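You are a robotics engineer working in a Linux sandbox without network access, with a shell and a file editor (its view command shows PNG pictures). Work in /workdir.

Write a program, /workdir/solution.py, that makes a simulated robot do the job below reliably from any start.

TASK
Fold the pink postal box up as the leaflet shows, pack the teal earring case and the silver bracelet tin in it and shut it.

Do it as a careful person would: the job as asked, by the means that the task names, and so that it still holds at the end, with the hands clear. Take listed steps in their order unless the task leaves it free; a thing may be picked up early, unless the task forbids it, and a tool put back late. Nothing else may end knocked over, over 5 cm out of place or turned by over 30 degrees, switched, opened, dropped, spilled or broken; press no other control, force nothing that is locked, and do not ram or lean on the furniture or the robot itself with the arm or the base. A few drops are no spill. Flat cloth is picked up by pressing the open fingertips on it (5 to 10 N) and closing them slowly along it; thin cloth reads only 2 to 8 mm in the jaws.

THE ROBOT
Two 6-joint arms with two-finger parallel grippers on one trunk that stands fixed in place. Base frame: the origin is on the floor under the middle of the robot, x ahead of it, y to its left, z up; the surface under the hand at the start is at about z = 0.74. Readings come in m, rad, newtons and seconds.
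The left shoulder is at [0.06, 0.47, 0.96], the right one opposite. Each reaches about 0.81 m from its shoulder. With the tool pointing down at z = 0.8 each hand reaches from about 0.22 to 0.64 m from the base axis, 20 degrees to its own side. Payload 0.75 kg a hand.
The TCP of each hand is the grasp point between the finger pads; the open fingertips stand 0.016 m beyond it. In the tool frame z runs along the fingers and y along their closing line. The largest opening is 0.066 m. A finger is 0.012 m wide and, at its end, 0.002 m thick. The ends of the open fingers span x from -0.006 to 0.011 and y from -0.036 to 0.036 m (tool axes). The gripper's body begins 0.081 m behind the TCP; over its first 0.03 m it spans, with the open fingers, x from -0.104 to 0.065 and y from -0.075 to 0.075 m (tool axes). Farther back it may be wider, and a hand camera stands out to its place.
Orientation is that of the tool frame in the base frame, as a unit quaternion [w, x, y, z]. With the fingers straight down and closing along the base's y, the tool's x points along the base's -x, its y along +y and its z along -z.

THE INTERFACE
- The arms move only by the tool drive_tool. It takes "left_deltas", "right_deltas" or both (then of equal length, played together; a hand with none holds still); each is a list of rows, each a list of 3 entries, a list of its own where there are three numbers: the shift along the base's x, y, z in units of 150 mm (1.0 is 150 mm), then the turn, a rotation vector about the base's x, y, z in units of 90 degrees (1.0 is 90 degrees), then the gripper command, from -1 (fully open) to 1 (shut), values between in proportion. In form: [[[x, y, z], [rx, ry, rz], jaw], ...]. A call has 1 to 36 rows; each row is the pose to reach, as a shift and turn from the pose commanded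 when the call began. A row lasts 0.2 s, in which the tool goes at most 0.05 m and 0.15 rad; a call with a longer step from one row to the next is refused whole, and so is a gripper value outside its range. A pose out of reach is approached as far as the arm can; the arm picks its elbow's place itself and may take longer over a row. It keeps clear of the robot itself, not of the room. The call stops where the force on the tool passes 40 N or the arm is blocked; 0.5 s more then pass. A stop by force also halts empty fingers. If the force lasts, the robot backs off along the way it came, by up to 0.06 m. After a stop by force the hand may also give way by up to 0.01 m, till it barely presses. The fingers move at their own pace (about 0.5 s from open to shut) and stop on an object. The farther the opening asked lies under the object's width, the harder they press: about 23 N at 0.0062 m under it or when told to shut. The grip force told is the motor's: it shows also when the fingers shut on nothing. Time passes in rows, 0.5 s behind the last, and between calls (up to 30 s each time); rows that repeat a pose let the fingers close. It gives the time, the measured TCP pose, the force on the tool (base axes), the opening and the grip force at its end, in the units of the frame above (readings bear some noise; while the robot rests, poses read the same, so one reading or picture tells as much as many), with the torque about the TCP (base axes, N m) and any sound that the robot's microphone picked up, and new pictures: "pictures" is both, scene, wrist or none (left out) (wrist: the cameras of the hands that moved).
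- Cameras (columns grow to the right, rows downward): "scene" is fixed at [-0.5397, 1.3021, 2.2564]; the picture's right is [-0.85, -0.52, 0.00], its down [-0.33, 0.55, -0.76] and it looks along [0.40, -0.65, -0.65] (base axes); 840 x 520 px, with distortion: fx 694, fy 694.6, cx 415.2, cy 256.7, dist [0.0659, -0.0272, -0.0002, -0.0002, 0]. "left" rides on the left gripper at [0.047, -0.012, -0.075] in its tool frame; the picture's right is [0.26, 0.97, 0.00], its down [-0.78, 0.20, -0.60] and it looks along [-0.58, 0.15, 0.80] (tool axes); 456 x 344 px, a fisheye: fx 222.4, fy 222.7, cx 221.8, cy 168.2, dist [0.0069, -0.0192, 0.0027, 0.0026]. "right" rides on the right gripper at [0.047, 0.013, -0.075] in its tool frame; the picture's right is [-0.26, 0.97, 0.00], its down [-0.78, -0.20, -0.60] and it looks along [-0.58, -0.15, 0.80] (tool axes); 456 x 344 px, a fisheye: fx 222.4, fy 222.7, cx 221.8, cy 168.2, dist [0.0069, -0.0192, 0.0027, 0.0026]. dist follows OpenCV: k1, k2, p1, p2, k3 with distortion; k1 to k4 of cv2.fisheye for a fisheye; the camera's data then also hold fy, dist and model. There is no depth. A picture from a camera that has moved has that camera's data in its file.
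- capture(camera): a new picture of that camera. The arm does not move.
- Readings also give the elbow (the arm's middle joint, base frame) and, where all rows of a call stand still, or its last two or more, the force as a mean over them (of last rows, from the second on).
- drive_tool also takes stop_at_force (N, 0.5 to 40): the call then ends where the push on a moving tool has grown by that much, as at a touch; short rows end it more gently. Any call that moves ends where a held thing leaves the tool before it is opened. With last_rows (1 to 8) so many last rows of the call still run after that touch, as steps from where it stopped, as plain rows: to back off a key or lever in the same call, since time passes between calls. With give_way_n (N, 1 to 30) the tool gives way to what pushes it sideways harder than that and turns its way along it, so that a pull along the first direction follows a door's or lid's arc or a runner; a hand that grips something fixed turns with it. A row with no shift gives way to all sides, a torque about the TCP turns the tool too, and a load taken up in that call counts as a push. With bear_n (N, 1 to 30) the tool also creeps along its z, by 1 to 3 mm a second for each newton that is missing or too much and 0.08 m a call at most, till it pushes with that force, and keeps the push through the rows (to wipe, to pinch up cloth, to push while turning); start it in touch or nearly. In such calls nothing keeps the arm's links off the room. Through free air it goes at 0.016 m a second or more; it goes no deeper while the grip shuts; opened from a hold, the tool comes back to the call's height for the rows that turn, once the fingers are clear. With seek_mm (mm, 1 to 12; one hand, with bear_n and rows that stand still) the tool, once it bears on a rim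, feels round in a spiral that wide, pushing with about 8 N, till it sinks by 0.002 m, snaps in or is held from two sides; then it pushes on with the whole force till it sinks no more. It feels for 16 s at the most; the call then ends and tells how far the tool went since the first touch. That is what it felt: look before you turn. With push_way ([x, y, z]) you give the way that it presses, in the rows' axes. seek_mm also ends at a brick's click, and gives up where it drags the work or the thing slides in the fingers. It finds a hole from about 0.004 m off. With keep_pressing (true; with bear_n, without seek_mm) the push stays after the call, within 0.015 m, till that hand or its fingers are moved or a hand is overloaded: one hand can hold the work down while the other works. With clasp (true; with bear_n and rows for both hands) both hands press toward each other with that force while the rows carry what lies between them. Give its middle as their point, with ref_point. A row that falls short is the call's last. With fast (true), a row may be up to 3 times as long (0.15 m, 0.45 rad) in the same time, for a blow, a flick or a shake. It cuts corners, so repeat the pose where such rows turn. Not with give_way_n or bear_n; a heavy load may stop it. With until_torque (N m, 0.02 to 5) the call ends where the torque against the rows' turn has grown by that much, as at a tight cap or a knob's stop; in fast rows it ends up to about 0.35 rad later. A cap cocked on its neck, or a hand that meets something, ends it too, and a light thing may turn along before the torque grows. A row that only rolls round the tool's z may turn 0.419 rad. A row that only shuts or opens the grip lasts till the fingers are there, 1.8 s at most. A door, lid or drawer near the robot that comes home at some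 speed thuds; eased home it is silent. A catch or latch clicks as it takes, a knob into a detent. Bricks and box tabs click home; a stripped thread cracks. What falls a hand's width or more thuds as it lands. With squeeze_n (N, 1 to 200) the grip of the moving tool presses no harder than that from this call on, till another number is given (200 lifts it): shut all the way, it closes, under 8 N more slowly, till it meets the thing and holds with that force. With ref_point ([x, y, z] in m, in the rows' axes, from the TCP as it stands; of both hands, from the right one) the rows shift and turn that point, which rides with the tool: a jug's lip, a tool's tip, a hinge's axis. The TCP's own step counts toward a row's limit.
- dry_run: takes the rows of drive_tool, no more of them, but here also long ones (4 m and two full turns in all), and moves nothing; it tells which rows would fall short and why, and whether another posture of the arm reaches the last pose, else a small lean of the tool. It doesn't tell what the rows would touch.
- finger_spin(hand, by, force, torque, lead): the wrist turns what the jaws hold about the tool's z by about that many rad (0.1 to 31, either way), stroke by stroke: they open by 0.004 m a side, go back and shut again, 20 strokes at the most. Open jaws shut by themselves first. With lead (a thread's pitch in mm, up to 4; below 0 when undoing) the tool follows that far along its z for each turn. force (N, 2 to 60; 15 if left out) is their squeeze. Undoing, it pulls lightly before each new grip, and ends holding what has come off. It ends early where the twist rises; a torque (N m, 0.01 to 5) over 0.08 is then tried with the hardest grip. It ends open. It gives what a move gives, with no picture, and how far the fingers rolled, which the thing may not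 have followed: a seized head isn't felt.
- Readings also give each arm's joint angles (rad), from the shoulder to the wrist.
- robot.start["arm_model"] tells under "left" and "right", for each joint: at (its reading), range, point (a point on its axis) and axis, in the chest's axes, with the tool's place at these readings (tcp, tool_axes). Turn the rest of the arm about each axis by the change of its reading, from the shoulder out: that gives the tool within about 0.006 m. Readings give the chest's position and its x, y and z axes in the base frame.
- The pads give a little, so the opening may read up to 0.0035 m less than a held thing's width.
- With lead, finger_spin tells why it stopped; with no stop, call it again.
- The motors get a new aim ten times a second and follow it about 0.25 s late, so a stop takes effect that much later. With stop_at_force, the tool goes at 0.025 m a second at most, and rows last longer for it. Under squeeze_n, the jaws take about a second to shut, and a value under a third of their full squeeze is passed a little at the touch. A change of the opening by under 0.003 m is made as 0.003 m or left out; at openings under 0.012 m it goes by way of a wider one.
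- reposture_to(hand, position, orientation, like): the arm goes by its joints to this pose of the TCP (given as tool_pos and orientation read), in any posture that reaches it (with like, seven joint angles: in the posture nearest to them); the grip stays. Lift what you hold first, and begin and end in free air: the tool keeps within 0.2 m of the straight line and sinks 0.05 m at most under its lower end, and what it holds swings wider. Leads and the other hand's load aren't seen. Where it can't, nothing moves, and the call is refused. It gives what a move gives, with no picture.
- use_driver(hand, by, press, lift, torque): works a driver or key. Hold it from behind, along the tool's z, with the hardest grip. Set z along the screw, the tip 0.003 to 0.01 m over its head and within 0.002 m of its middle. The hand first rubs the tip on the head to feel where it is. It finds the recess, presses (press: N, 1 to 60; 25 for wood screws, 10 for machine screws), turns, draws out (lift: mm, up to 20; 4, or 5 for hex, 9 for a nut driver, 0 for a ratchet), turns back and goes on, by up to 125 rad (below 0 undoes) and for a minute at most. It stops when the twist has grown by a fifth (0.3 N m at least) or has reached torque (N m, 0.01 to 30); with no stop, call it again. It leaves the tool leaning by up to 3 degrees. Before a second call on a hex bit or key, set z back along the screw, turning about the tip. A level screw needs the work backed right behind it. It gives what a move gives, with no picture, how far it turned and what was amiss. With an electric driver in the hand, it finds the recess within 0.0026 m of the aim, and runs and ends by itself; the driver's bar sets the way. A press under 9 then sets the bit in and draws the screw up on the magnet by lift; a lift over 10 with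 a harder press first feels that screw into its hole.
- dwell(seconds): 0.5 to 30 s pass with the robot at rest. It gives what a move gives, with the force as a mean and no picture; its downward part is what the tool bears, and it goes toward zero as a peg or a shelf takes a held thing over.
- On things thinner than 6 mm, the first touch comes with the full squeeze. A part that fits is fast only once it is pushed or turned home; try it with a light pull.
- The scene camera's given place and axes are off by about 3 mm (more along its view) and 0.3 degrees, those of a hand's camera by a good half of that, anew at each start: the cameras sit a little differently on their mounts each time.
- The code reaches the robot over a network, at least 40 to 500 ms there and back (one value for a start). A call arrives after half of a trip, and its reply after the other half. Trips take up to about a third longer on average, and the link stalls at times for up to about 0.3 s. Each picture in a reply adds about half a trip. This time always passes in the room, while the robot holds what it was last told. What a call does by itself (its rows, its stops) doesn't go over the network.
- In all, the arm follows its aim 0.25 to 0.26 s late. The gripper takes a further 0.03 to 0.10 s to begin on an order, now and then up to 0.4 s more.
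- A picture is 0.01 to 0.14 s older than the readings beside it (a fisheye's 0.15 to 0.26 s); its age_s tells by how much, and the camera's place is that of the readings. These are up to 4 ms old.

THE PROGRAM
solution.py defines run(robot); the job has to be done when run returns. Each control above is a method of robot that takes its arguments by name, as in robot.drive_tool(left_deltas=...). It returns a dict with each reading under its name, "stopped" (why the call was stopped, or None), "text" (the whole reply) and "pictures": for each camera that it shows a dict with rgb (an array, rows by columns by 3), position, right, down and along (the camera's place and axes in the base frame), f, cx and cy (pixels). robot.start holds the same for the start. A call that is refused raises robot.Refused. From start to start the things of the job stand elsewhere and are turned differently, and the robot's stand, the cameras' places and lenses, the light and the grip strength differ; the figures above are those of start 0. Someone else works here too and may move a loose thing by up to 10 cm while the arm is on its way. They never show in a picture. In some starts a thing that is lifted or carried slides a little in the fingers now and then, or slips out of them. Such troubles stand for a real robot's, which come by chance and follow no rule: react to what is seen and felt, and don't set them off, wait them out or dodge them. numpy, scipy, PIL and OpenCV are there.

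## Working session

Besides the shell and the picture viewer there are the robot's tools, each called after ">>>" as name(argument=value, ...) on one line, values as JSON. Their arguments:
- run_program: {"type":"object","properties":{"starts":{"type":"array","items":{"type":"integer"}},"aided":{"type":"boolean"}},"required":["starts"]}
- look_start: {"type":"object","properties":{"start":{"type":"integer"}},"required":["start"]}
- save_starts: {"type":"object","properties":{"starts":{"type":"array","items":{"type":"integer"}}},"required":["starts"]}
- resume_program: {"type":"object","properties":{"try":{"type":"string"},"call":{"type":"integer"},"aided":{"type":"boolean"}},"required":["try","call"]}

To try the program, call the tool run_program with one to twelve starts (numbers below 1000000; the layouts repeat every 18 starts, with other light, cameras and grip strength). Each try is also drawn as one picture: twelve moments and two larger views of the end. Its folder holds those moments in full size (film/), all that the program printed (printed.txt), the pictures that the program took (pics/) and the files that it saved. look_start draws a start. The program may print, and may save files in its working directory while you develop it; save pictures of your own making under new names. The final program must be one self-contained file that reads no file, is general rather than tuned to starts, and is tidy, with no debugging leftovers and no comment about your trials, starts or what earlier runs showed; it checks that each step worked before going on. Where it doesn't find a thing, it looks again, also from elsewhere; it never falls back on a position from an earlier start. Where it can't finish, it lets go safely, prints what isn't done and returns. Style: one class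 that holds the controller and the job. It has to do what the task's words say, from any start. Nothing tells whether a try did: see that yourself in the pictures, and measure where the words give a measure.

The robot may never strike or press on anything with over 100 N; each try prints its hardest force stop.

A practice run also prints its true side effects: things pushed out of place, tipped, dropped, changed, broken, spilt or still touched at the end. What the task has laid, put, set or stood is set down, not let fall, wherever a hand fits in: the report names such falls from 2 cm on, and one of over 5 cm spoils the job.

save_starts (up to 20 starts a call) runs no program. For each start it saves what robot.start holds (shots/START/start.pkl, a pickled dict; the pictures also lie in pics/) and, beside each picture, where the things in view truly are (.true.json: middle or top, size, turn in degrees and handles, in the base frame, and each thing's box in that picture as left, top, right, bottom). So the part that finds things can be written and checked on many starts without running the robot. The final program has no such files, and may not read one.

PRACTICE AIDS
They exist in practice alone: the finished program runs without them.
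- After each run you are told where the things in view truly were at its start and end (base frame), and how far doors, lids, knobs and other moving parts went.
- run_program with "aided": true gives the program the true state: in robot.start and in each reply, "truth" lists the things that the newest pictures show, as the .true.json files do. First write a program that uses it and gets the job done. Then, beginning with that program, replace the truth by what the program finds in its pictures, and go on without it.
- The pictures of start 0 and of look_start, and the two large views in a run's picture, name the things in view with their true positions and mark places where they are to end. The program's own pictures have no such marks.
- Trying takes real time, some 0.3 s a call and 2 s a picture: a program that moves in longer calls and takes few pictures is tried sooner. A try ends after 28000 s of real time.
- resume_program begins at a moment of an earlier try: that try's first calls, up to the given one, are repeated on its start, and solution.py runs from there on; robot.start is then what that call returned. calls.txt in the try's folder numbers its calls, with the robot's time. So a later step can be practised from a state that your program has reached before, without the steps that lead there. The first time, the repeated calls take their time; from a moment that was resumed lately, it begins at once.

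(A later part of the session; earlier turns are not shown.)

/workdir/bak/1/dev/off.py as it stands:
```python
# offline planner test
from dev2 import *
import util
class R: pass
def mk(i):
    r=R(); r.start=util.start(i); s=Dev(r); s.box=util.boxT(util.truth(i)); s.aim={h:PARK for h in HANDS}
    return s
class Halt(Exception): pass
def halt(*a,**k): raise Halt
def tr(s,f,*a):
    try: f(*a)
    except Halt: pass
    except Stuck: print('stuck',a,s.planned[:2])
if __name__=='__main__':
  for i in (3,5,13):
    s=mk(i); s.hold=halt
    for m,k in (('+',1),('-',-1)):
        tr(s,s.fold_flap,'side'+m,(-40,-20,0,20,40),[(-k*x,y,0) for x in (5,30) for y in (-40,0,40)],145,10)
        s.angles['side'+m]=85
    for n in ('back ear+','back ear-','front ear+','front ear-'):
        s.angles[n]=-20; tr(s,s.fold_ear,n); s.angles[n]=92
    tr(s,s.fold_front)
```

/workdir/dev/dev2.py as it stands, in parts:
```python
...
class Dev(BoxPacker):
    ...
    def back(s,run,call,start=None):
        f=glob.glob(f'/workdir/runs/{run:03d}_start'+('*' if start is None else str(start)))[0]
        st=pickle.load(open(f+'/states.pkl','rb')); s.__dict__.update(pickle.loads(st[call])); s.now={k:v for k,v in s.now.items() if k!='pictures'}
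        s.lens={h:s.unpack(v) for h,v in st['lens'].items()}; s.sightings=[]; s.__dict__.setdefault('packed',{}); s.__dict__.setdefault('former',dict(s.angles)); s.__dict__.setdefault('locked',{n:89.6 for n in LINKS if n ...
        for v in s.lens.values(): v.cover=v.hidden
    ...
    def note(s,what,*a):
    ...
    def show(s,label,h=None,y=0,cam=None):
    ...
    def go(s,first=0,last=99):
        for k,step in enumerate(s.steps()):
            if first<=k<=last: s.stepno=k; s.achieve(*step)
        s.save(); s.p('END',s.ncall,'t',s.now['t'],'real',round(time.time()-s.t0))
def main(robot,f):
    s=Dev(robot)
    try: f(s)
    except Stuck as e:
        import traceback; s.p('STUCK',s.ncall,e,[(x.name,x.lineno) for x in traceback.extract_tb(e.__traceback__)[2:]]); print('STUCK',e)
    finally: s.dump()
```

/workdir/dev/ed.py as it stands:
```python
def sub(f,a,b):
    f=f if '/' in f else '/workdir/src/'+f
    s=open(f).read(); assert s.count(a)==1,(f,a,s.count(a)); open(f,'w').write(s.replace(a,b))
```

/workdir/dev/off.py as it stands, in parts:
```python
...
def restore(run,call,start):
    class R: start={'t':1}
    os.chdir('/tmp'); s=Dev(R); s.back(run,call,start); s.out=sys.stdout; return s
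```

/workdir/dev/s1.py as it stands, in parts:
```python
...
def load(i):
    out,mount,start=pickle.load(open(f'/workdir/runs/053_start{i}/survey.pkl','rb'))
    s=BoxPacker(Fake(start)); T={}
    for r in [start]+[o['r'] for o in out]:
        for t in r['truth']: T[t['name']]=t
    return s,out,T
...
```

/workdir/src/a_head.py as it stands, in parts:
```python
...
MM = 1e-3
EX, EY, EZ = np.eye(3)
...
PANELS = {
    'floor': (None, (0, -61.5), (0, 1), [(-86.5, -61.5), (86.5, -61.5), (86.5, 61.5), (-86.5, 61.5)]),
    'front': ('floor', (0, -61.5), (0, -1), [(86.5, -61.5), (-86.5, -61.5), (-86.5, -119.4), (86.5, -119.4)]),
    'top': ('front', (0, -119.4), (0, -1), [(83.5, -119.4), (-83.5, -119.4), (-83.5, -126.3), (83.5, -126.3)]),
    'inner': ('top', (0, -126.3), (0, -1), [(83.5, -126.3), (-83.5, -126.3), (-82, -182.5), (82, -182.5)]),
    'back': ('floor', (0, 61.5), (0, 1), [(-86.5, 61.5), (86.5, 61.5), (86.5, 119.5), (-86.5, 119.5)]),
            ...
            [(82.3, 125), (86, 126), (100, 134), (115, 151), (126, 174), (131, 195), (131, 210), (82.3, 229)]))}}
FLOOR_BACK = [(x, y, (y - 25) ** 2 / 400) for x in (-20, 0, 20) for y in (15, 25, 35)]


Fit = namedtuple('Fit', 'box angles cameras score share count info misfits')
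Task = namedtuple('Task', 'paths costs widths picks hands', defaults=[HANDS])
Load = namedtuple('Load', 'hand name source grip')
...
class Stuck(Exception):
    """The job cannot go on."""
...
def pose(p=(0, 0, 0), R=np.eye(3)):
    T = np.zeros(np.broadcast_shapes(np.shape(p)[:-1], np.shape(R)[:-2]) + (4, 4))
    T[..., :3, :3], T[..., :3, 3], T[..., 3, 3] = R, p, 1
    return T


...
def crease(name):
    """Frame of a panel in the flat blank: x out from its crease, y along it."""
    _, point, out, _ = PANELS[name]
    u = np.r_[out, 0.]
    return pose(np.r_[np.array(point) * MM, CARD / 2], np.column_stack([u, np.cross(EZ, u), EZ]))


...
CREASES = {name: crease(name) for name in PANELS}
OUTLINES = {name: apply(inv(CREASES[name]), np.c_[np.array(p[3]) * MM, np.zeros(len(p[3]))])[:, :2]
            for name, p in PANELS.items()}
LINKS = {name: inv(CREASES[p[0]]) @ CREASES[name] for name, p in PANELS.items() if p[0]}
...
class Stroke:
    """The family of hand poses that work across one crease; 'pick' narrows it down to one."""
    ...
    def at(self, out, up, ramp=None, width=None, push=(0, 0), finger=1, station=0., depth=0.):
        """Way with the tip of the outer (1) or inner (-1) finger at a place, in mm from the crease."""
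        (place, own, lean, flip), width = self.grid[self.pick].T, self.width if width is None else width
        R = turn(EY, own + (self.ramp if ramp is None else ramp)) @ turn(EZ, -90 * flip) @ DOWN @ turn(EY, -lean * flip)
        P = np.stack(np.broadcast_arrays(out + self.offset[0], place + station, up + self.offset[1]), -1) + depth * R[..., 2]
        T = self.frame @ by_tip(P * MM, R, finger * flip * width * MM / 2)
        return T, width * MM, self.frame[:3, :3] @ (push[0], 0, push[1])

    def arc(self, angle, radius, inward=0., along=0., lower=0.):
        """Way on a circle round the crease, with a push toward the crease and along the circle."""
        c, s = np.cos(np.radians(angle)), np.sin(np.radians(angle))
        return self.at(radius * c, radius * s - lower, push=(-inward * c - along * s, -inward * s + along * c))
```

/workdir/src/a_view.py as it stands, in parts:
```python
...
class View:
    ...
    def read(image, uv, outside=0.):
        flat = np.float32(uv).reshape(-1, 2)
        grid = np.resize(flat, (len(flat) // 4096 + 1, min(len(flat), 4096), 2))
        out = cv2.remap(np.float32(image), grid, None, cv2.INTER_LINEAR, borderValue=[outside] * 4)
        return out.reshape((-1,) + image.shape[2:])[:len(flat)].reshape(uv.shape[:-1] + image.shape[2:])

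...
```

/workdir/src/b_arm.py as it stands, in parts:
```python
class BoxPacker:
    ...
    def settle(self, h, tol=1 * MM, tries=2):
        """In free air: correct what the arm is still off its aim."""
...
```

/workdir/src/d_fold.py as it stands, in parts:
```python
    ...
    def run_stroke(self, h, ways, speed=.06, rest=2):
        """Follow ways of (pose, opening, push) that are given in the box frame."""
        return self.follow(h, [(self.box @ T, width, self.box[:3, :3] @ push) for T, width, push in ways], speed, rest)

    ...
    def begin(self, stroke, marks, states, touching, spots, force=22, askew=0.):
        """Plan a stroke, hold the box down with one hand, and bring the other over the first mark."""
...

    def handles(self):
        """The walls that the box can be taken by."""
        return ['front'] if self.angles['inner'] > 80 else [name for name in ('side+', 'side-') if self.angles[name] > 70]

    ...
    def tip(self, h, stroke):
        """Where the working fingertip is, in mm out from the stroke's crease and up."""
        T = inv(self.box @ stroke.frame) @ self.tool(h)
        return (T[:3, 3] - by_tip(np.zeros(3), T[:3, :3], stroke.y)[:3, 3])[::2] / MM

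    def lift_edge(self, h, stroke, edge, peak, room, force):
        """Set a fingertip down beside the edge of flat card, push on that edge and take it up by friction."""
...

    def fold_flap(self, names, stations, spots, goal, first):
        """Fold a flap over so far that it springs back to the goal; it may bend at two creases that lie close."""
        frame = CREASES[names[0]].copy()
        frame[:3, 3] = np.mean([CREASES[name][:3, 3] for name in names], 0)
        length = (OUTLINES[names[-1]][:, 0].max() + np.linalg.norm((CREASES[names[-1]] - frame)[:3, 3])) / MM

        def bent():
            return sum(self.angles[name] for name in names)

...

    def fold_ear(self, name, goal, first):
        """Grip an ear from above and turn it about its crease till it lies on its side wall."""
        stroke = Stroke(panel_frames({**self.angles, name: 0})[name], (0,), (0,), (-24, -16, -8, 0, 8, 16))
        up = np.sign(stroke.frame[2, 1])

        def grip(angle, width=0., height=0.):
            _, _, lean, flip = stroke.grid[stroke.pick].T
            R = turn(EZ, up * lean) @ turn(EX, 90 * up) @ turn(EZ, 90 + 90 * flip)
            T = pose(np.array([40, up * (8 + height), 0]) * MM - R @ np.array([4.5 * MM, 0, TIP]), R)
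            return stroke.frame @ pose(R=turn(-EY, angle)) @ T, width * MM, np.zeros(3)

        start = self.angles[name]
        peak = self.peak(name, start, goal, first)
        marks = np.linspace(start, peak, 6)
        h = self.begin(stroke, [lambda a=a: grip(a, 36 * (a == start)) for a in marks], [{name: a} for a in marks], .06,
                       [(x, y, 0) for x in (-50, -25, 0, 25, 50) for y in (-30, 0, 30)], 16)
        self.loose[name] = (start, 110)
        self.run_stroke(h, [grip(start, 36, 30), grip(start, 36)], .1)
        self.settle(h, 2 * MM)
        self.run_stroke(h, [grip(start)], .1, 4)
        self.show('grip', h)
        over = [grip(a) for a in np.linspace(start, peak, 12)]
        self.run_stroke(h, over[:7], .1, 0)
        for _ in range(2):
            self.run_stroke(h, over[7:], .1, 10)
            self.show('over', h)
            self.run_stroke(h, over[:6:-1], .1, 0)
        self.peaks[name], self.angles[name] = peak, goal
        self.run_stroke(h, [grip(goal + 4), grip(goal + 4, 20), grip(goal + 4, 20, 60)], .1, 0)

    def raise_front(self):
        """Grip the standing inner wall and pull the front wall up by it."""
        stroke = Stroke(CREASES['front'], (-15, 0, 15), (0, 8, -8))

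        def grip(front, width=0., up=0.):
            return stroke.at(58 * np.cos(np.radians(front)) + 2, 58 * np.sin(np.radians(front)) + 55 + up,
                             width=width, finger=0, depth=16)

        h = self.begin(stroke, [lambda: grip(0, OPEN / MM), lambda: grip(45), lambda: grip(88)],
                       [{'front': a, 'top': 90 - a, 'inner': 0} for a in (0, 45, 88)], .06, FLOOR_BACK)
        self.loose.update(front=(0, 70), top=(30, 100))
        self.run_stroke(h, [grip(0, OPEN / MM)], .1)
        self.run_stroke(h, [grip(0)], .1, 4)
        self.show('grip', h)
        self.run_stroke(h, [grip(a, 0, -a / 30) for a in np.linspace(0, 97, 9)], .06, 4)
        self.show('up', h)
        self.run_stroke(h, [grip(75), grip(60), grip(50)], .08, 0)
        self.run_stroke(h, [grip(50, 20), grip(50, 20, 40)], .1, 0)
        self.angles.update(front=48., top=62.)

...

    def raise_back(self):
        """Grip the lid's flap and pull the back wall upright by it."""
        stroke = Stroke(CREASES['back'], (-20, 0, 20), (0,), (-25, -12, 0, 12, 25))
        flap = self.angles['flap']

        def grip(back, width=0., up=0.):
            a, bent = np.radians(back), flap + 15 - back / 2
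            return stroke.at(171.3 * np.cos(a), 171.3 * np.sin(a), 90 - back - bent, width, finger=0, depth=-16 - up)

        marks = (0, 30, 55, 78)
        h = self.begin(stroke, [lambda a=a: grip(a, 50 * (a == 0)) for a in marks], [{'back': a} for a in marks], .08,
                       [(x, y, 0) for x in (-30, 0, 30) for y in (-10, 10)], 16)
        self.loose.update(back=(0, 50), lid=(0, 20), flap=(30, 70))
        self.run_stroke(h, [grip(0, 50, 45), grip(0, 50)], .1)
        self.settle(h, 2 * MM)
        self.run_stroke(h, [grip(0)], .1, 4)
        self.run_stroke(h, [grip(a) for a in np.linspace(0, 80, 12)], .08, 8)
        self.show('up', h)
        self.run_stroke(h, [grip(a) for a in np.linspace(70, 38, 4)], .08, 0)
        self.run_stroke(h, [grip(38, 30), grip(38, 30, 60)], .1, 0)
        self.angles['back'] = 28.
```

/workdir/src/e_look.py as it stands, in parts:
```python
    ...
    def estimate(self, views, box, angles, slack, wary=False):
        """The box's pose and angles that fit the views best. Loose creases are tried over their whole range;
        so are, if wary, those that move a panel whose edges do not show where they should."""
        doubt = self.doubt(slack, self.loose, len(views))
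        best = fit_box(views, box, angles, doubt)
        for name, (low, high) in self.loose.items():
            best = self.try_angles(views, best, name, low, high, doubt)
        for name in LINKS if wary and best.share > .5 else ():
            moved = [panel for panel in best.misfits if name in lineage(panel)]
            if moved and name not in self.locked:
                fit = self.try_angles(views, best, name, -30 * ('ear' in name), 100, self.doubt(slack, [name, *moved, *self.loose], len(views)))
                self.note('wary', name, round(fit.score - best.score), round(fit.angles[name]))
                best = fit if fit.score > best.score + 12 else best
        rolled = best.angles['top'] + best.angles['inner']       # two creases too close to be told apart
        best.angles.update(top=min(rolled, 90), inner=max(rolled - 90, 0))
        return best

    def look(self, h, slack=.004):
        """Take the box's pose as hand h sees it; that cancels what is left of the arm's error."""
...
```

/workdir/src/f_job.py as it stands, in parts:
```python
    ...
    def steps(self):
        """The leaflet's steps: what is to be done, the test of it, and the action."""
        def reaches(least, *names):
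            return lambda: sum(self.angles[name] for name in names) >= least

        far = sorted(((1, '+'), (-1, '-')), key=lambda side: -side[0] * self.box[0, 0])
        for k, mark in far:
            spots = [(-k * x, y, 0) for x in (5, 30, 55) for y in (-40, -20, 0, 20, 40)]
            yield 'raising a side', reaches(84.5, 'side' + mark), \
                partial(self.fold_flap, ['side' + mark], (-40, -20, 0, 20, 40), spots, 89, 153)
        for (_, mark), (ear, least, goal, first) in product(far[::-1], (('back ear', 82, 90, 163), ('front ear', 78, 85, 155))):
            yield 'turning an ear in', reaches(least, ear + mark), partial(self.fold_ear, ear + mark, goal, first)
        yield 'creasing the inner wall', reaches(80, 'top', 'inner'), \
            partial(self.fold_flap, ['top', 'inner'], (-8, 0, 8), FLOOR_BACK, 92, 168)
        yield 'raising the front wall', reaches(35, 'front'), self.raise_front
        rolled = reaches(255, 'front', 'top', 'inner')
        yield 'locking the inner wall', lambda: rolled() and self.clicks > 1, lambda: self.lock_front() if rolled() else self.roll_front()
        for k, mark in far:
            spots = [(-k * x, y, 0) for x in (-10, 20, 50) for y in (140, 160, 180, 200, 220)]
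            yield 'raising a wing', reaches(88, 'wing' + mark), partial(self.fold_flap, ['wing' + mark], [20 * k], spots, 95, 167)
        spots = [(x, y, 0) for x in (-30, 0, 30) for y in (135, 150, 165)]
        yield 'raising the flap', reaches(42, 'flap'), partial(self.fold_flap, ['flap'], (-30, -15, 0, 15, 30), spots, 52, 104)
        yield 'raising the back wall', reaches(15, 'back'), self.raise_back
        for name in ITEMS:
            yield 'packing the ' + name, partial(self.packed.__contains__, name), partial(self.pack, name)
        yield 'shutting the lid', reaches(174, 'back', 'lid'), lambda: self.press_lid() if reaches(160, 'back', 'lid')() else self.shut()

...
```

```bash
cd /workdir; cat src/e_shut.py; cat dev/dev2.py; cat d.sh e.sh; cat dev/tq.py
```

```text
    # ---------------------------------------------------------------- shutting

    def touch(self, stroke, name, s, ramp, width=0., force=0., **angles):
        """Way with a fingertip on a panel's outer face, s mm from its crease, when the box has these angles."""
        F = inv(stroke.frame) @ panel_frames({**self.angles, **angles})[name]
        out, _, up = apply(F, np.array([s, 0, -1.5 if width else -3]) * MM) / MM
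        return stroke.at(out, up, ramp, width, force * F[:3:2, 2], -1)

    def press_on(self, h, stroke, ways):
        """Go through ways against a spring; what the hand is held back at each is made up at the next."""
        stroke.offset = np.zeros(2)
        for T, width, push in ways:
            self.run_stroke(h, [(pose(stroke.frame[:3, :3:2] @ stroke.offset * MM) @ T, width, push)])
            lack = (T - inv(self.box) @ self.tool(h))[:3, 3] @ stroke.frame[:3, :3:2] / MM
            stroke.offset = np.clip(stroke.offset + .6 * lack, -15, 15)
            self.note('lack', lack.round())
            self.show('push', h)

    def shut(self):
        """One hand pushes the lid over and backs the box; the other tucks the flap in and presses the lid home."""
        pusher, tucker = Stroke(CREASES['back'], (-15, 0, 15), (0,)), Stroke(CREASES['front'], (-15, 0, 15), (0, -8, 8))
        on_lid, on_flap, tucker.width = partial(self.touch, pusher, 'lid'), partial(self.touch, tucker, 'flap'), 0.

        def cup(lid):
            """One finger on the lid and the other behind the upright back wall."""
            span = (50 * np.cos(np.radians(lid)) + 10, 50 * np.sin(np.radians(lid)) + 1.5)
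            return on_lid(50, np.degrees(np.arctan2(*span)), np.hypot(*span), 4, back=90, lid=lid)

        back, lid, flap = (self.angles[name] for name in ('back', 'lid', 'flap'))
        states = [{'back': max(b, back), 'lid': min(max(l, lid), 50)} for b, l in ((45, 0), (60, 2), (75, 4), (88, 20))]

        def over():
            return [on_lid(110, 55, 20, back=back - 12), on_lid(92, 55, 20, back=back - 8)] + [
                on_lid(*way, **state) for way, state in zip(((80, 55, 20), (60, 55, 30, 1), (52, 58, 45, 2), (50, 60, 56, 4)), states)] \
                + [cup(38), cup(54)]

        swept = [{'back': 90, 'lid': a} for a in (38, 54)]
        push = self.stroke_task(pusher, over(), [{}] * 2 + states + swept, .1)
        tuck = self.stroke_task(tucker, [tucker.at(3, 50, 50)] + [on_flap(40, 35, back=90, lid=a, flap=b) for a, b in ((50, flap), (68, 106))],
                                [swept[1], swept[1], {'back': 90, 'lid': 68, 'flap': 106}, swept[0]], .03)
        plan = self.arrange(push, tuck, (np.float32(pusher.grid[push.picks, :1] - tucker.grid[tuck.picks, 0]) / 20) ** 2)
        h, g = plan.hand, OTHER[plan.hand]
        pusher.pick, tucker.pick = push.picks[plan.path], tuck.picks[plan.other]
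        self.note('shut', h, pusher.grid[pusher.pick], tucker.grid[tucker.pick])

        self.travel(g, self.box @ tucker.at(45, 110, 30)[0], OPEN, pictures='wrist')
        self.look(g)
        self.run_stroke(g, [tucker.at(20, 50, 50), tucker.at(4, 50, 50)], .1)
        self.settle(g, 2 * MM)
        self.push[g] = self.box[:3, 1] / 2
        self.travel(h, self.box @ over()[0][0], .02)
        self.loose.update(back=(85, 90), lid=(40, 65), flap=(40, 60))
        self.box = self.box @ pose(-EY * np.clip(self.tip(g, tucker)[0] - .5, 0, 12) * MM)
        self.run_stroke(h, over()[1:3], rest=0)
        self.press_on(h, pusher, over()[3:6] + [cup(a) for a in (29, 38, 46, 54, 54)])
        self.angles.update(back=89., lid=52.)
        self.show('stop', g)
        self.run_stroke(g, [tucker.at(20, 50, 50)], .01, 0)
        self.show('free', h)
        self.run_stroke(g, [tucker.at(60, 60, 45), tucker.at(90, 130, 30)], .1, 0)
        self.inspect(.006, [g])
        for bent in (107, 111, 115):
            if self.angles['lid'] < 61:
                self.travel(g, self.box @ raised(on_flap(44, 35)[0], .04), 0.)
                self.run_stroke(g, [on_flap(44, 35, flap=self.angles['flap'] - 12)])
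                self.settle(g)
                for way in [on_flap(r, 35, 0, force, flap=a) for r, force, a in ((44, 1, 62), (42, 2, 85), (38, 3, bent))]:
                    self.run_stroke(g, [way], .04, 1)
                    self.show('bend', g)
            else:
                self.travel(g, self.box @ tucker.at(40, 90, 35)[0], 0.)
                self.run_stroke(g, [tucker.at(10, 72, 35), on_flap(36, 35, 0, 3, flap=bent)], .04)
            for lid in [a for a in (56, 62, 68, 73) if a > self.angles['lid']]:
                self.run_strokes({h: cup(lid), g: on_flap(min(38, 168 - 2 * lid), 35, 0, 3, lid=lid, flap=bent)})
                self.show('in', g)
            self.loose.update(back=(85, 90), lid=(62, 78), flap=(55, 105))
            self.angles.update(lid=72., flap=100.)
            self.run_stroke(g, [tucker.at(30, 85, 35), tucker.at(70, 130, 30)], .08, 0)
            self.inspect(.006, [g])
            if self.angles['flap'] < 82:
                self.loose.update(lid=(40, 65))
                self.run_stroke(h, [cup(52)], .04)
                self.inspect(.006, [g])
            elif self.angles['back'] + self.angles['lid'] > 157:
                break
        else:
            raise Stuck('the flap does not go in')
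        self.loose.update(back=(85, 90), lid=(55, 95), flap=(40, 100))
        self.travel(g, self.box @ tucker.at(-22, 135, 30)[0], 0.)
        self.run_stroke(g, [tucker.at(-22, 95, 30)], rest=0)
        self.run_stroke(g, [tucker.at(-22, 62, 30, push=(0, -3)), tucker.at(-22, 53, 30, push=(0, -6))], .03, 12)
        self.show('down', g)
        self.run_stroke(h, [on_lid(55, 40, 60, back=70, lid=60), on_lid(100, 40, 60, back=55, lid=55)], .08, 0)
        self.run_stroke(g, [tucker.at(-22, 70, 30), tucker.at(-10, 130, 30)], .05, 0)
        self.angles.update(lid=92., flap=86.)

    def press_lid(self):
        """Press home a lid whose flap is in."""
        stroke = Stroke(CREASES['front'], (-15, 0, 15), (10, 25, -5))
        task = self.stroke_task(stroke, [stroke.at(-22, up, width=0) for up in (110, 55)], [{}, {'lid': 90}], .03)
        plan = self.arrange(task)
        h, stroke.pick, stroke.width = plan.hand, task.picks[plan.path], 0.
        self.travel(h, self.box @ stroke.at(-22, 135)[0], 0.)
        self.loose.update(back=(60, 90), lid=(55, 95))
        self.run_stroke(h, [stroke.at(-22, 95), stroke.at(-22, 62, push=(0, -3)), stroke.at(-22, 53, push=(0, -8))], .03, 12)
        self.run_stroke(h, [stroke.at(-22, 70), stroke.at(-22, 130)], .05, 0)
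        self.angles.update(lid=92., flap=86.)
import sys, pickle, os, glob, time, copy
SRC=''.join(open(f).read() for f in sorted(glob.glob('/workdir/src/[a-y]_*.py')))
_p=f'/tmp/_all_{os.getpid()}.py'; open(_p,'w').write(SRC)
exec(compile(SRC,_p,'exec'))
sys.path.insert(0,'/workdir/dev')
np.set_printoptions(suppress=True,precision=3,linewidth=200)
TN={'back wall':'back','front wall':'front','left side':'side-','right side':'side+','wall top':'top','inner wall':'inner','left back ear':'back ear-','right back ear':'back ear+','left front ear':'front ear-','right front ear':'front ear+','lid':'lid','lid flap':'flap','left lid wing':'wing-','right lid wing':'wing+'}
AB={'back ear-':'eB-','back ear+':'eB+','front ear-':'eF-','front ear+':'eF+','side-':'s-','side+':'s+','wing-':'w-','wing+':'w+'}
def flat_pose(x,y,yaw): return pose((x,y,TABLE),rot(EZ*yaw))
def fmt(v,n=0): return ','.join(f'{x:.{n}f}' for x in v)
class Dev(BoxPacker):
    """truth is only printed, never used"""
    quiet=True; tpose=None; stepno=0
    def __init__(s,robot):
        s.log=[('start',{},robot.start,None)]; s.ncall=0; s.states={}; s.fits=[]; s.shown={}; s.t0=time.time()
        if robot.start.get('t',1)==0: super().__init__(robot)
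        else: s.robot=robot; s.now=robot.start
        s.T={}; s.tang={}; s.upd(robot.start); s.out=open('detail.txt','w')
    def p(s,*a): print(*a,file=s.out,flush=True)
    def upd(s,r):
        if r.get('truth'):
            s.seen={}
            for t in r['truth']:
                n=t['name'].replace('pink postal box','').strip(); s.T[n]=t
                if n in TN: s.tang[TN[n]]=t['now']; s.seen[TN[n]]=t
            if len(s.seen)>=3: s.tpose=s.fitbox()
    def titems(s):
        return {k:pose(np.array(s.T[n]['centre'])-EZ*.009,turn(EZ,s.T[n]['yaw'])) for k,n in (('case','teal earring case'),('tin','silver bracelet tin'))}
    def fitbox(s):
        F=panel_frames(s.tang); A=np.array([F[n][:3,3] for n in s.seen]); B=np.array([t['pivot'] for t in s.seen.values()])
        a,b=A.mean(0),B.mean(0); A=A-a; B=B-b
        yaw=np.arctan2((A[:,0]*B[:,1]-A[:,1]*B[:,0]).sum(),(A[:,:2]*B[:,:2]).sum())
        p=b-rot(EZ*yaw)@a
        return flat_pose(p[0],p[1],yaw)
    def call(s,name,**k):
        r=super().call(name,**k); s.ncall+=1; s.upd(r)
        for l in r.get('text','').split('\n'):
            if l and "stops so far" not in l and not l.startswith(('left_','right_','chest','t:','left joints','right joints')) and name!='capture': s.p('   >>',s.ncall,l[:150])
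        s.log.append((name,{},r,dict(tool={h:s.tool(h) for h in HANDS},box=s.box,tpose=s.tpose,tang=dict(s.tang),angles=dict(s.angles),n=s.ncall)))
        return r
    def save(s):
        s.states[s.ncall]=pickle.dumps({k:v for k,v in s.__dict__.items() if k not in('robot','log','states','sightings','lens','out','fits','t0')})
    def back(s,run,call,start=None):
        f=glob.glob(f'/workdir/runs/{run:03d}_start'+('*' if start is None else str(start)))[0]
        st=pickle.load(open(f+'/states.pkl','rb')); s.__dict__.update(pickle.loads(st[call])); s.now={k:v for k,v in s.now.items() if k!='pictures'}
        s.lens={h:s.unpack(v) for h,v in st['lens'].items()}; s.sightings=[]; s.__dict__.setdefault('packed',{}); s.__dict__.setdefault('former',dict(s.angles)); s.__dict__.setdefault('locked',{n:89.6 for n in LINKS if n.startswith(('front','top','inner','side')) and s.clicks>1}); s.angles.update(s.locked)
        for v in s.lens.values(): v.cover=v.hidden
    @staticmethod
    def pack_view(v): return (v.pic,v.T,v.hand,v.q,v.hidden)
    @staticmethod
    def unpack(p):
        v=View(*p[:4]); v.hidden=p[4]; v.cover|=v.hidden; return v
    def dump(s):
        for e in s.log[1:]: e[2].pop('pictures',None); e[2].pop('truth',None)
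        s.states['lens']={h:s.pack_view(v) for h,v in s.lens.items()}
        pickle.dump((s.log,s.mount),open('log.pkl','wb')); pickle.dump(s.states,open('states.pkl','wb')); pickle.dump(s.fits,open('fits.pkl','wb'))
    def perr(s,B):
        if s.tpose is None: return ''
        d=gap(inv(s.tpose)@B,np.eye(4)); return f'{fmt(d[:3]*1e3)},{np.degrees(d[5]):.1f}'
    def note(s,what,*a):
        n=f'#{s.ncall}'
        if what=='step': s.save(); s.p(f'== {a[0]} {n} t={s.now["t"]:.0f} real={time.time()-s.t0:.0f}')
        elif what=='plan': s.p(f'plan {a[0].hand} {a[0].cost:.1f} at {fmt(s.box[:2,3],2)},{np.degrees(heading(s.box))%360:.0f}')
        elif what=='stroke': s.p(f'  stroke {fmt(a[0])} hold {fmt(apply(a[1],EZ*TIP)[:2]*1e3)} z {fmt(a[1][:3,2],1)}')
        elif what=='slide': s.p(f'slide {n} {a[0].hand} {a[0].cost:.1f} by {fmt(a[1][:2],2)},{np.degrees(a[1][2]):.0f}')
        elif what=='route':
            if a[0]>1.5: s.p(f'  route {n} cost {a[0]:.1f}')
        elif what=='sight': s.p(f'  sight {a[0].hand[0]} {a[1].share:.2f} {a[1].count}'); s.fits.append(dict(what=what,n=s.ncall,views=[s.pack_view(a[0])],fit=a[1]._asdict(),tpose=s.tpose,tang=dict(s.tang)))
        elif what=='still': s.p('still',np.array(a[0])*1e3,''.join(a[1]))
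        elif what=='calib': s.p(f'calib {n} rms {np.sqrt(np.mean(a[0]**2)):.2f} box {s.perr(s.box)}',*[h[0]+' '+fmt(np.degrees(s.calib[h][:6]),1) for h in HANDS])
        elif what=='marks': s.p(f'pad {fmt(a[0][:2,3],3)} {a[1]:.2f} leaflet {fmt(a[2][:2,3],3)},{np.degrees(heading(a[2])):.0f} {a[3]:.2f}')
        elif what in('look','inspect'):
            V,f=a; B=V[0].T@inv(f.cameras[0])@f.box if what=='look' else f.box
            ang=' '.join(f'{AB.get(k,k)}={v:.0f}'+(f'({s.tang[k]:.0f})' if k in s.tang else '')+('!' if abs(v-s.tang.get(k,v))>4 else '') for k,v in f.angles.items() if k in s.loose or what=='inspect' and abs(v-s.tang.get(k,v))>2.5)
            s.p(f'  {what} {n} {V[0].hand[0] if what=="look" else ""} sh {f.share:.2f} n {f.count} err {s.perr(B)} {ang}')
            s.fits.append(dict(what=what,n=s.ncall,views=[s.pack_view(v) for v in V],fit=f._asdict(),tpose=s.tpose,tang=dict(s.tang),box=s.box,angles=dict(s.angles),loose=dict(s.loose)))
        elif what=='locate':
            t=s.T.get({'earring case':'teal earring case','bracelet tin':'silver bracelet tin'}[a[0]])
            s.p(f'  locate {n} {a[0][-4:]} {a[3]:.2f} at {fmt(a[2][:2,3],3)}',f"err {fmt((a[2][:2,3]-t['centre'][:2])*1e3)},{(np.degrees(heading(a[2]))-t['yaw']+45)%90-45:.0f}" if t else '')
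            s.fits.append(dict(what=what,n=s.ncall,name=a[0],views=[s.pack_view(a[1])],T=a[2],contrast=a[3],truth=t))
        else: s.p(what,n,*a)
    def recover(s):
        import traceback; s.p('RECOVER',s.ncall,sys.exc_info()[1],[x.name for x in traceback.extract_tb(sys.exc_info()[2])[1:]]); super().recover()
    def show(s,label,h=None,y=0,cam=None):
        if s.quiet is True or s.quiet and label not in s.quiet or s.tpose is None: return
        for c in (cam or h or 'scene').split(): s.call('capture',camera=c)
        b=s.T.get('',{})
        txt=f"    {label:6s}#{s.ncall} box {s.perr(s.box)}"+(f" t{b['tilt']}" if b.get('tilt') else '')+' '+' '.join(f'{AB.get(k,k)}={v:.0f}' for k,v in s.tang.items() if abs(v-s.shown.get(k,0))>.8)
        s.shown.update({k:v for k,v in s.tang.items() if abs(v-s.shown.get(k,0))>.8})
        if h:
            T=inv(s.tpose)@s.tool(h); x=(4.5-5.5*np.tanh(8*T[2,0]))*MM
            txt+=f" | {h[0]} {fmt(apply(T,[x,y,TIP])*1000,1)} F {fmt(s.box[:3,:3].T@s.now[h+'_contact_force'])} w{s.now[h+'_grip_width']*1000:.0f}"
        s.p(txt)
    def work(s):
        super().work(); s.save(); s.p('END',s.ncall,'t',s.now['t'],'real',round(time.time()-s.t0))
    def go(s,first=0,last=99):
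        for k,step in enumerate(s.steps()):
            if first<=k<=last: s.stepno=k; s.achieve(*step)
        s.save(); s.p('END',s.ncall,'t',s.now['t'],'real',round(time.time()-s.t0))
def main(robot,f):
    s=Dev(robot)
    try: f(s)
    except Stuck as e:
        import traceback; s.p('STUCK',s.ncall,e,[(x.name,x.lineno) for x in traceback.extract_tb(e.__traceback__)[2:]]); print('STUCK',e)
    finally: s.dump()
#!/bin/bash
# d.sh RUN [START] : detail of a run
d=$(ls -d /workdir/runs/$(printf %03d $1)_start${2:-*} | head -1); cut -c1-${W:-175} $d/detail.txt; tail -n 6 $d/printed.txt | cut -c1-200
#!/bin/bash
# e.sh RUN START FROMPATTERN [N lines]
./d.sh $1 $2 | grep -v "sight\|^wary\|^edge" | sed 's/top=90(8.)! inner=\(89\|90\)(9.)!//' | sed -n "/$3/,\$p" | head -${4:-60} | cut -c1-${W:-150}
from dev2 import *
import util
log,_=util.load(glob.glob(f'/workdir/runs/{int(sys.argv[1]):03d}_start{sys.argv[2]}')[0]); a,b=int(sys.argv[3]),int(sys.argv[4]); names=sys.argv[5].split(','); hs=[h for h in HANDS if h[0] in sys.argv[6]]
for name,_,r,d in log[1:]:
    if a<=d['n']<=b and name!='capture':
        txt=f"{d['n']} t{r.get('t',0):.1f} "+' '.join(f"{d['tang'].get(k,0):.1f}" for k in names)+' box '+fmt(gap(inv(d['box'])@d['tpose'],np.eye(4))[:2]*1e3)
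        for h in hs:
            T=inv(d['box'])@d['tool'][h]; txt+=f" | {h[0]} {fmt(apply(T,[(4.5-5.5*np.tanh(8*T[2,0]))*MM,0,TIP])*1e3,1)} w{r[h+'_grip_width']*1e3:.0f} F {fmt(d['box'][:3,:3].T@r[h+'_contact_force'])}"
        print(txt, 'CLICK'*('click' in r['text']))
```

```bash
cd /workdir; cat dev/ed.py; cat dev/off.py | head -40; cat dev/assemble.py; ls runs | tail -8; ./e.sh 71 2 "creasing" 50; nproc
```

```text
def sub(f,a,b):
    f=f if '/' in f else '/workdir/src/'+f
    s=open(f).read(); assert s.count(a)==1,(f,a,s.count(a)); open(f,'w').write(s.replace(a,b))
from dev2 import *
def restore(run,call,start):
    class R: start={'t':1}
    os.chdir('/tmp'); s=Dev(R); s.back(run,call,start); s.out=sys.stdout; return s
import glob,re,sys
src=''.join(open(f).read() for f in sorted(glob.glob('/workdir/src/*.py')))
src=re.sub(r'^ *self\.(show|note)\(.*\)\n','',src,flags=re.M)
open(sys.argv[1] if len(sys.argv)>1 else '/workdir/solution.py','w').write(src)
compile(src,'s','exec'); print(src.count('\n'),'lines')
067_start1
068_start1
069_start1
070_start1
071_start0
071_start10
071_start2
071_start4
== creasing the inner wall #235 t=688 real=402
plan left 1.2 at 0.39,0.06,184
  stroke 8,10,0,1 hold 8,31 z 0.1,-0.7,-0.7
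  look #236 r sh 0.78 n 131 err -3,2,1,-0.8 
  look #239 l sh 0.65 n 54 err -4,1,-0,-0.7 
    lift  #246 box -4,0,-0,-0.6 top=11 inner=84 eF-=90 | l 1.8,-120.6,57.9 F 3,-6,14 w66
  look #248 l sh 0.57 n 39 err -4,-1,-1,0.8 top=47(7)!
reached #251 170 0
    over  #252 box -5,-1,-1,0.9 top=19 inner=154 | l 3.0,-78.6,10.2 F -2,1,2 w66
  inspect #259  sh 0.84 n 568 err -3,2,0,-0.5 top=90(8)! inner=6(87)!
== raising the front wall #259 t=743 real=434
plan left 0.3 at 0.39,0.06,184
  stroke -15,0,-15,1 hold 20,30 z -0.2,0.0,-1.0
  look #260 r sh 0.72 n 123 err -2,4,1,-0.6 
  look #265 l sh 0.83 n 66 err -2,-2,1,-0.7 
  inspect #275  sh 0.83 n 568 err -4,2,0,-0.5 front=42(43) top=47(7)! inner=0(41)!
== locking the inner wall #275 t=780 real=453
plan left 1.9 at 0.39,0.06,184
  stroke -15,0,-30,1 hold 1,28 z 0.1,-0.7,-0.7
  look #277 r sh 0.82 n 182 err -3,1,2,-0.6 
  look #281 l sh 0.66 n 139 err -2,2,-0,-1.2 
   >> 294 stopped in row 3 (left hand): the held thing left the tool; the commanded pose is now the measured one
  inspect #320  sh 0.75 n 325 err -1,2,0,-0.1 front=80(52)! top=90(33)! inner=9(67)!
== locking the inner wall #320 t=865 real=503
plan left 1.7 at 0.38,0.06,185
  stroke -15,0,-15,1 hold 1,29 z 0.1,-0.8,-0.6
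  look #321 r sh 0.49 n 135 err -3,2,3,-0.7 
  look #325 l sh 0.58 n 76 err -2,-1,-0,-0.9 
   >> 334 stopped in row 3 (left hand): the held thing left the tool; the commanded pose is now the measured one
   >> 363 heard: thud
  inspect #365  sh 0.13 n 13 err -43,563,0,13.8 front=89(27)! top=68(3)! inner=0(66)! back=0(15)! eF+=90(86) eF-=90(87)
  inspect #369  sh 0.00 n 0 err 25,541,0,12.3 front=90(27)! top=90(3)! inner=10(66)! back=0(15)! eF+=90(86) eF-=90(87)
  inspect #374  sh 0.00 n 0 err -57,532,0,27.4 front=90(27)! top=90(13)! inner=90(66)! back=0(15)! eF+=90(86) eF-=90(87)
RECOVER 374 None []
  inspect #381  sh 0.00 n 0 err 132,509,0,27.4 front=90(27)! top=90(13)! inner=10(66)! back=0(15)! eF+=90(86) eF-=90(87)
  inspect #385  sh 0.00 n 0 err 25,541,0,12.4 front=90(27)! top=90(13)! inner=10(66)! back=0(15)! eF+=90(86) eF-=90(87)
  inspect #389  sh 0.00 n 0 err -57,532,0,27.4 front=90(27)! top=90(13)! inner=90(66)! back=0(15)! eF+=90(86) eF-=90(87)
RECOVER 389 None []
  inspect #396  sh 0.00 n 0 err 124,512,0,27.4 front=90(27)! top=90(13)! inner=10(66)! back=0(15)! eF+=90(86) eF-=90(87)
  inspect #400  sh 0.01 n 4 err -48,575,0,-54.9 front=94(27)! top=90(13)! inner=9(66)! back=0(15)! eF+=90(86) eF-=90(87)
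  inspect #404  sh 0.02 n 4 err -77,493,0,20.3 front=89(27)! top=83(13)! inner=0(66)! back=0(15)! eF+=90(86) eF-=90(87)
RECOVER 404 None []
RECOVER 407 None []
END 411 t 1083.8 real 660
looking at the box: the box cannot be made out
looking at the box: the box cannot be made out
looking at the box: the box cannot be made out
Given up: the box cannot be made out. Not done: locking the inner wall, raising a wing, raising a wing, raising the flap, raising the back wall, packi
2
```

```bash
cd /workdir; mkdir -p bak/6; cp src/* bak/6/; cat > /tmp/e1.py <<'EOF'
from ed import sub
import re
s=open('/workdir/src/d_fold.py').read()
a=s.index('    def fold_flap('); b=s.index('    def fold_ear(')
s=s[:a]+'''    def prise(self, h, stroke, names, length, peak):
        """Lift flat card till it stays up far enough for a finger to get under it."""
        for room, force, more in ((5, 9, 0), (8, 12, 3), (5, 7, 6), (7, 10, 10)):
            if self.bent(*names) < 12:
                self.loose.update({name: (0, 60 / len(names)) for name in names})
                self.angles.update({name: peak / 3 / len(names) for name in names})
                self.lift_edge(h, stroke, length, peak + more, room, force)
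                self.look(h)
        if self.bent(*names) < 12:
            raise Stuck('the card does not come up')

    def fold_flap(self, name, stations, spots, goal, first):
        """Fold a flap over so far that it springs back to the goal."""
        length, start = OUTLINES[name][:, 0].max() / MM, self.angles[name]
        stroke, peak = Stroke(CREASES[name], stations, (10, 17, 3)), self.peak(name, start, goal, first)
        angles = np.maximum([0, 45, 90, (90 + peak) / 2, peak], start - 22)
        h = self.begin(stroke, [lambda a=a: stroke.arc(a, length - 12 * (a > angles[0])) for a in angles],
                       [{name: max(a, start)} for a in angles], .08, spots, 26, len(stations) > 1)
        self.prise(h, stroke, [name], length, 75)
        low = max(self.angles[name] - 22, 3)
        self.loose.update({name: (0, 110)}, **{ear: (-45, 0) for ear in LINKS if PANELS[ear][0] == name and 'ear' in ear})
        self.run_stroke(h, [stroke.arc(low, length + 12)])
        self.run_stroke(h, [stroke.arc(low, length - 4), stroke.arc(low + 9, length - 13), stroke.arc(low + 27, length - 16)], .04, 0)
        over, lead = [stroke.arc(a, length - 12) for a in np.linspace(max(50, low + 30), peak, 8)], 0
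        self.run_stroke(h, over, .08, 6)
        for _ in range(4):
            out, up = self.tip(h, stroke) - stroke.offset
            reached = np.degrees(np.arctan2(up, out)) % 360 + 1.5
            self.note('reached', round(reached), round(lead))
            self.show('over', h, stroke.y)
            if reached > peak - 1.5 or lead == 14:
                break
            lead = min(lead + .7 * (peak - reached), 14)
            self.run_stroke(h, [stroke.arc(peak + lead, length - 12)], .08, 6)
        self.peaks[name], self.angles[name] = reached, goal
        self.run_stroke(h, [stroke.arc(peak + lead, length - 12)] * 8 + over[::-1] + [stroke.arc(50, length + 20), stroke.arc(70, length + 60)], .12, 0)

'''+s[b:]
a=s.index('    def raise_front('); b=s.index('    def raise_back(')
s=s[:a]+'''    def lift_inner(self):
        """Lift the inner wall's edge off the table; it bends at the two creases of the wall's top."""
        stroke = Stroke(CREASES['top'] @ pose(3.5 * MM * EX), (-8, 0, 8), (10, 17, 3))
        h = self.begin(stroke, [lambda a=a: stroke.arc(a, 59.6) for a in (0, 60)], [{}, {'top': 60}], .08, FLOOR_BACK, 26, 1)
        self.prise(h, stroke, ['top', 'inner'], 59.6, 60)

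    def roll_front(self):
        """Push the front wall upright, roll the inner wall over the ears and pinch it toward the slots."""
        stroke = Stroke(CREASES['front'], (-15, 0, 15), (0,))
        ways = [partial(stroke.at, *p) for p in ROLL]
        states = [{'front': 90, 'top': min(a, 90), 'inner': max(a - 90, 0)} for a in (75, 90, 105, 125, 150, 165)]

        def behind(angle, radius, ramp, width):
            """Way with the inner fingertip on a circle round the front wall's crease."""
            return stroke.at(radius * np.cos(np.radians(angle)), radius * np.sin(np.radians(angle)), ramp, width, finger=-1)

        if self.bent('front', 'top', 'inner') < 85:
            bent = self.bent('top', 'inner')
            low, reach = max(self.angles['front'] + bent / 2 - 9, 1), 120 * np.cos(np.radians(bent + 15) / 2) - 13
            lead = [partial(behind, *p) for p in ((low, reach + 30, 40, 0), (low, reach + 11, 40, 0), (low + 8, reach + 4, 40, 0))]
            lead += [partial(behind, a, reach, 44, np.clip(a - 30, 0, 54)) for a in np.linspace(low + 20, 100, 7)]
            lead += [partial(stroke.at, -29, 90, 42, 54, finger=-1)]
            first = [{}, {'front': 50}, {'front': 90}]
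            marks = lead[:1] + lead[5::4]
        else:
            lead = [partial(stroke.at, *p) for p in ((115, 30, 45, 56), (52, 29, 45, 58), (42, 31, 45, 52), (33, 36, 45, 46), (18, 45, 42, 48))]
            first, marks = [{}, {'front': 55}, {'front': 60}], lead[:1] + lead[1::2]
        h = self.begin(stroke, marks + ways, first + states, .085, FLOOR_BACK)
        self.loose.update(front=(0, 90), inner=(10, 90), top=(10, 90))
        self.run_stroke(h, [lead[0]()])
        self.settle(h, 2 * MM)
        for way in lead[1:] + ways:
            self.run_stroke(h, [way()], .05, 1)
            self.show('roll', h, stroke.y)
        self.pinch_tabs(h, stroke)

    def pinch_tabs(self, h, stroke):
        """Pinch the inner wall to the front wall and draw it down, till both tabs are heard to click home."""
        self.angles.update({name: 90. for name in ('front', 'top', 'inner', 'front ear+', 'front ear-')})
        for height, width, force in ((16, 7, 12), (25, 6, 18), (32, 4, 24)):
            if self.clicks < 2:
                self.run_stroke(h, [stroke.at(8, height, 0, 26)], .05)
                self.settle(h, 2 * MM)
                self.run_stroke(h, [stroke.at(-3.4, height, 0, width)], .05, 4)
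                self.show('pinch', h)
                self.run_stroke(h, [stroke.at(-3.4, height - down, 0, width, (0, -force)) for down in (0, 8)], .02, 3)
                self.show('pinch', h)
                self.run_stroke(h, [stroke.at(-3.4, height - 8, 0, 0)] * 4 + [stroke.at(8, height - 8, 0, 26)], .05, 3)
        if self.clicks > 1:
            self.locked = {name: 89.6 for name in LINKS if name.startswith(('front', 'top', 'inner', 'side'))}
            self.loose = {}
            self.angles.update(self.locked)
            self.run_stroke(h, [stroke.at(10, 68, 0, 28), stroke.at(14, 110, 0, 35)], .08, 0)
        else:
            self.angles.update(front=50., top=50., inner=50.)
            self.run_stroke(h, [stroke.at(*p) for p in ROLL[::-1] + [(30, 50, 40, 66), (70, 60, 40, 66), (90, 110, 30, 66)]], .06, 0)

    def lock_front(self):
        stroke = Stroke(CREASES['front'], (-15, 0, 15), (0,))
        h = self.begin(stroke, [lambda: stroke.at(8, 45, 0, 28), lambda: stroke.at(4, 5, 0, 28)], [{}, {}], .085, FLOOR_BACK)
        self.loose.update(front=(45, 90), inner=(10, 90), top=(60, 100))
        self.pinch_tabs(h, stroke)

'''+s[b:]
s=s.replace('''    def handles(self):''','''    def bent(self, *names):
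        return sum(self.angles[name] for name in names)

    def handles(self):''')
s=s.replace("return ['front'] if self.angles['inner'] > 80 else","return ['front'] if self.locked else")
open('/workdir/src/d_fold.py','w').write(s)
sub('a_head.py',"for y in (15, 25, 35)]\n","""for y in (15, 25, 35)]

# The hand's way as it rolls the inner wall in: outer fingertip from the front crease (out, up), tilt, opening.
ROLL = [(2, 47, 35, 54), (3, 46, 19, 56), (4, 38, 8, 56), (4, 28, 2, 52), (3, 17, 0, 42), (2, 10, 0, 28)]
""")
sub('e_look.py',"best.angles.update(top=min(rolled, 90), inner=max(rolled - 90, 0))","best.angles.update(top=rolled / 2, inner=rolled / 2)")
sub('f_job.py',"return lambda: sum(self.angles[name] for name in names) >= least","return lambda: self.bent(*names) >= least")
sub('f_job.py',"partial(self.fold_flap, ['side' + mark],","partial(self.fold_flap, 'side' + mark,")
sub('f_job.py',"partial(self.fold_flap, ['wing' + mark],","partial(self.fold_flap, 'wing' + mark,")
sub('f_job.py',"partial(self.fold_flap, ['flap'],","partial(self.fold_flap, 'flap',")
sub('f_job.py',"""        yield 'creasing the inner wall', reaches(80, 'top', 'inner'), \\
            partial(self.fold_flap, ['top', 'inner'], (-8, 0, 8), FLOOR_BACK, 92, 168)
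        yield 'raising the front wall', reaches(35, 'front'), self.raise_front
""","""        yield 'lifting the inner wall', reaches(11, 'front', 'top', 'inner'), self.lift_inner
""")
sub('/workdir/dev/dev2.py',"    @staticmethod\n    def pack_view","""    def auto(s,*cands):
        t=s.now['t']
        for run,start,call in cands:
            st=pickle.load(open(glob.glob(f'/workdir/runs/{run:03d}_start{start}')[0]+'/states.pkl','rb'))
            if abs(pickle.loads(st[call])['now']['t']-t)<1e-3 and np.allclose(pickle.loads(st[call])['now']['left_tool_pos'],s.now['left_tool_pos'],atol=2e-3): return s.back(run,call,start)
        raise Exception(f'no state at t={t}')
    @staticmethod
    def pack_view""")
EOF
PYTHONPATH=dev python3 /tmp/e1.py; cat > solution.py <<'EOF'
import sys; sys.path.insert(0,'/workdir/dev')
from dev2 import *
def job(s):
    s.quiet=('roll','lift','pinch'); s.auto((71,0,217),(71,10,217),(71,2,235),(71,4,196)); s.go(6,7)
def run(robot): main(robot,job)
EOF
cd dev; python3 -c "
from off import *
s=restore(71,235,2); print(s.angles, s.now['t']); print([x[0] for x in s.steps()])"; cat ../runs/071_start2/calls.txt | sed -n 233,238p | cut -c1-150
```

```text
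{'front': 0.0, 'top': 0.0, 'inner': 0.0, 'back': 0.0, 'lid': 0.0, 'flap': 0.0, 'side+': np.float64(88.38373688316769), 'front ear+': np.float64(87.29715738760015), 'back ear+': np.float64(87.4889266124378), 'wing+': 0.0, 'side-': np.float64(82.48856868582456), 'front ear-': np.float64(89.02500860750642), 'back ear-': np.float64(89.28929280401148), 'wing-': 0.0} 687.9
['raising a side', 'raising a side', 'turning an ear in', 'turning an ear in', 'turning an ear in', 'turning an ear in', 'lifting the inner wall', 'locking the inner wall', 'raising a wing', 'raising a wing', 'raising the flap', 'raising the back wall', 'packing the earring case', 'packing the bracelet tin', 'shutting the lid']
233 687.9 s drive_tool
234 687.9 s capture
235 688.0 s capture
236 695.5 s drive_tool
237 697.7 s drive_tool
238 699.8 s drive_tool
```

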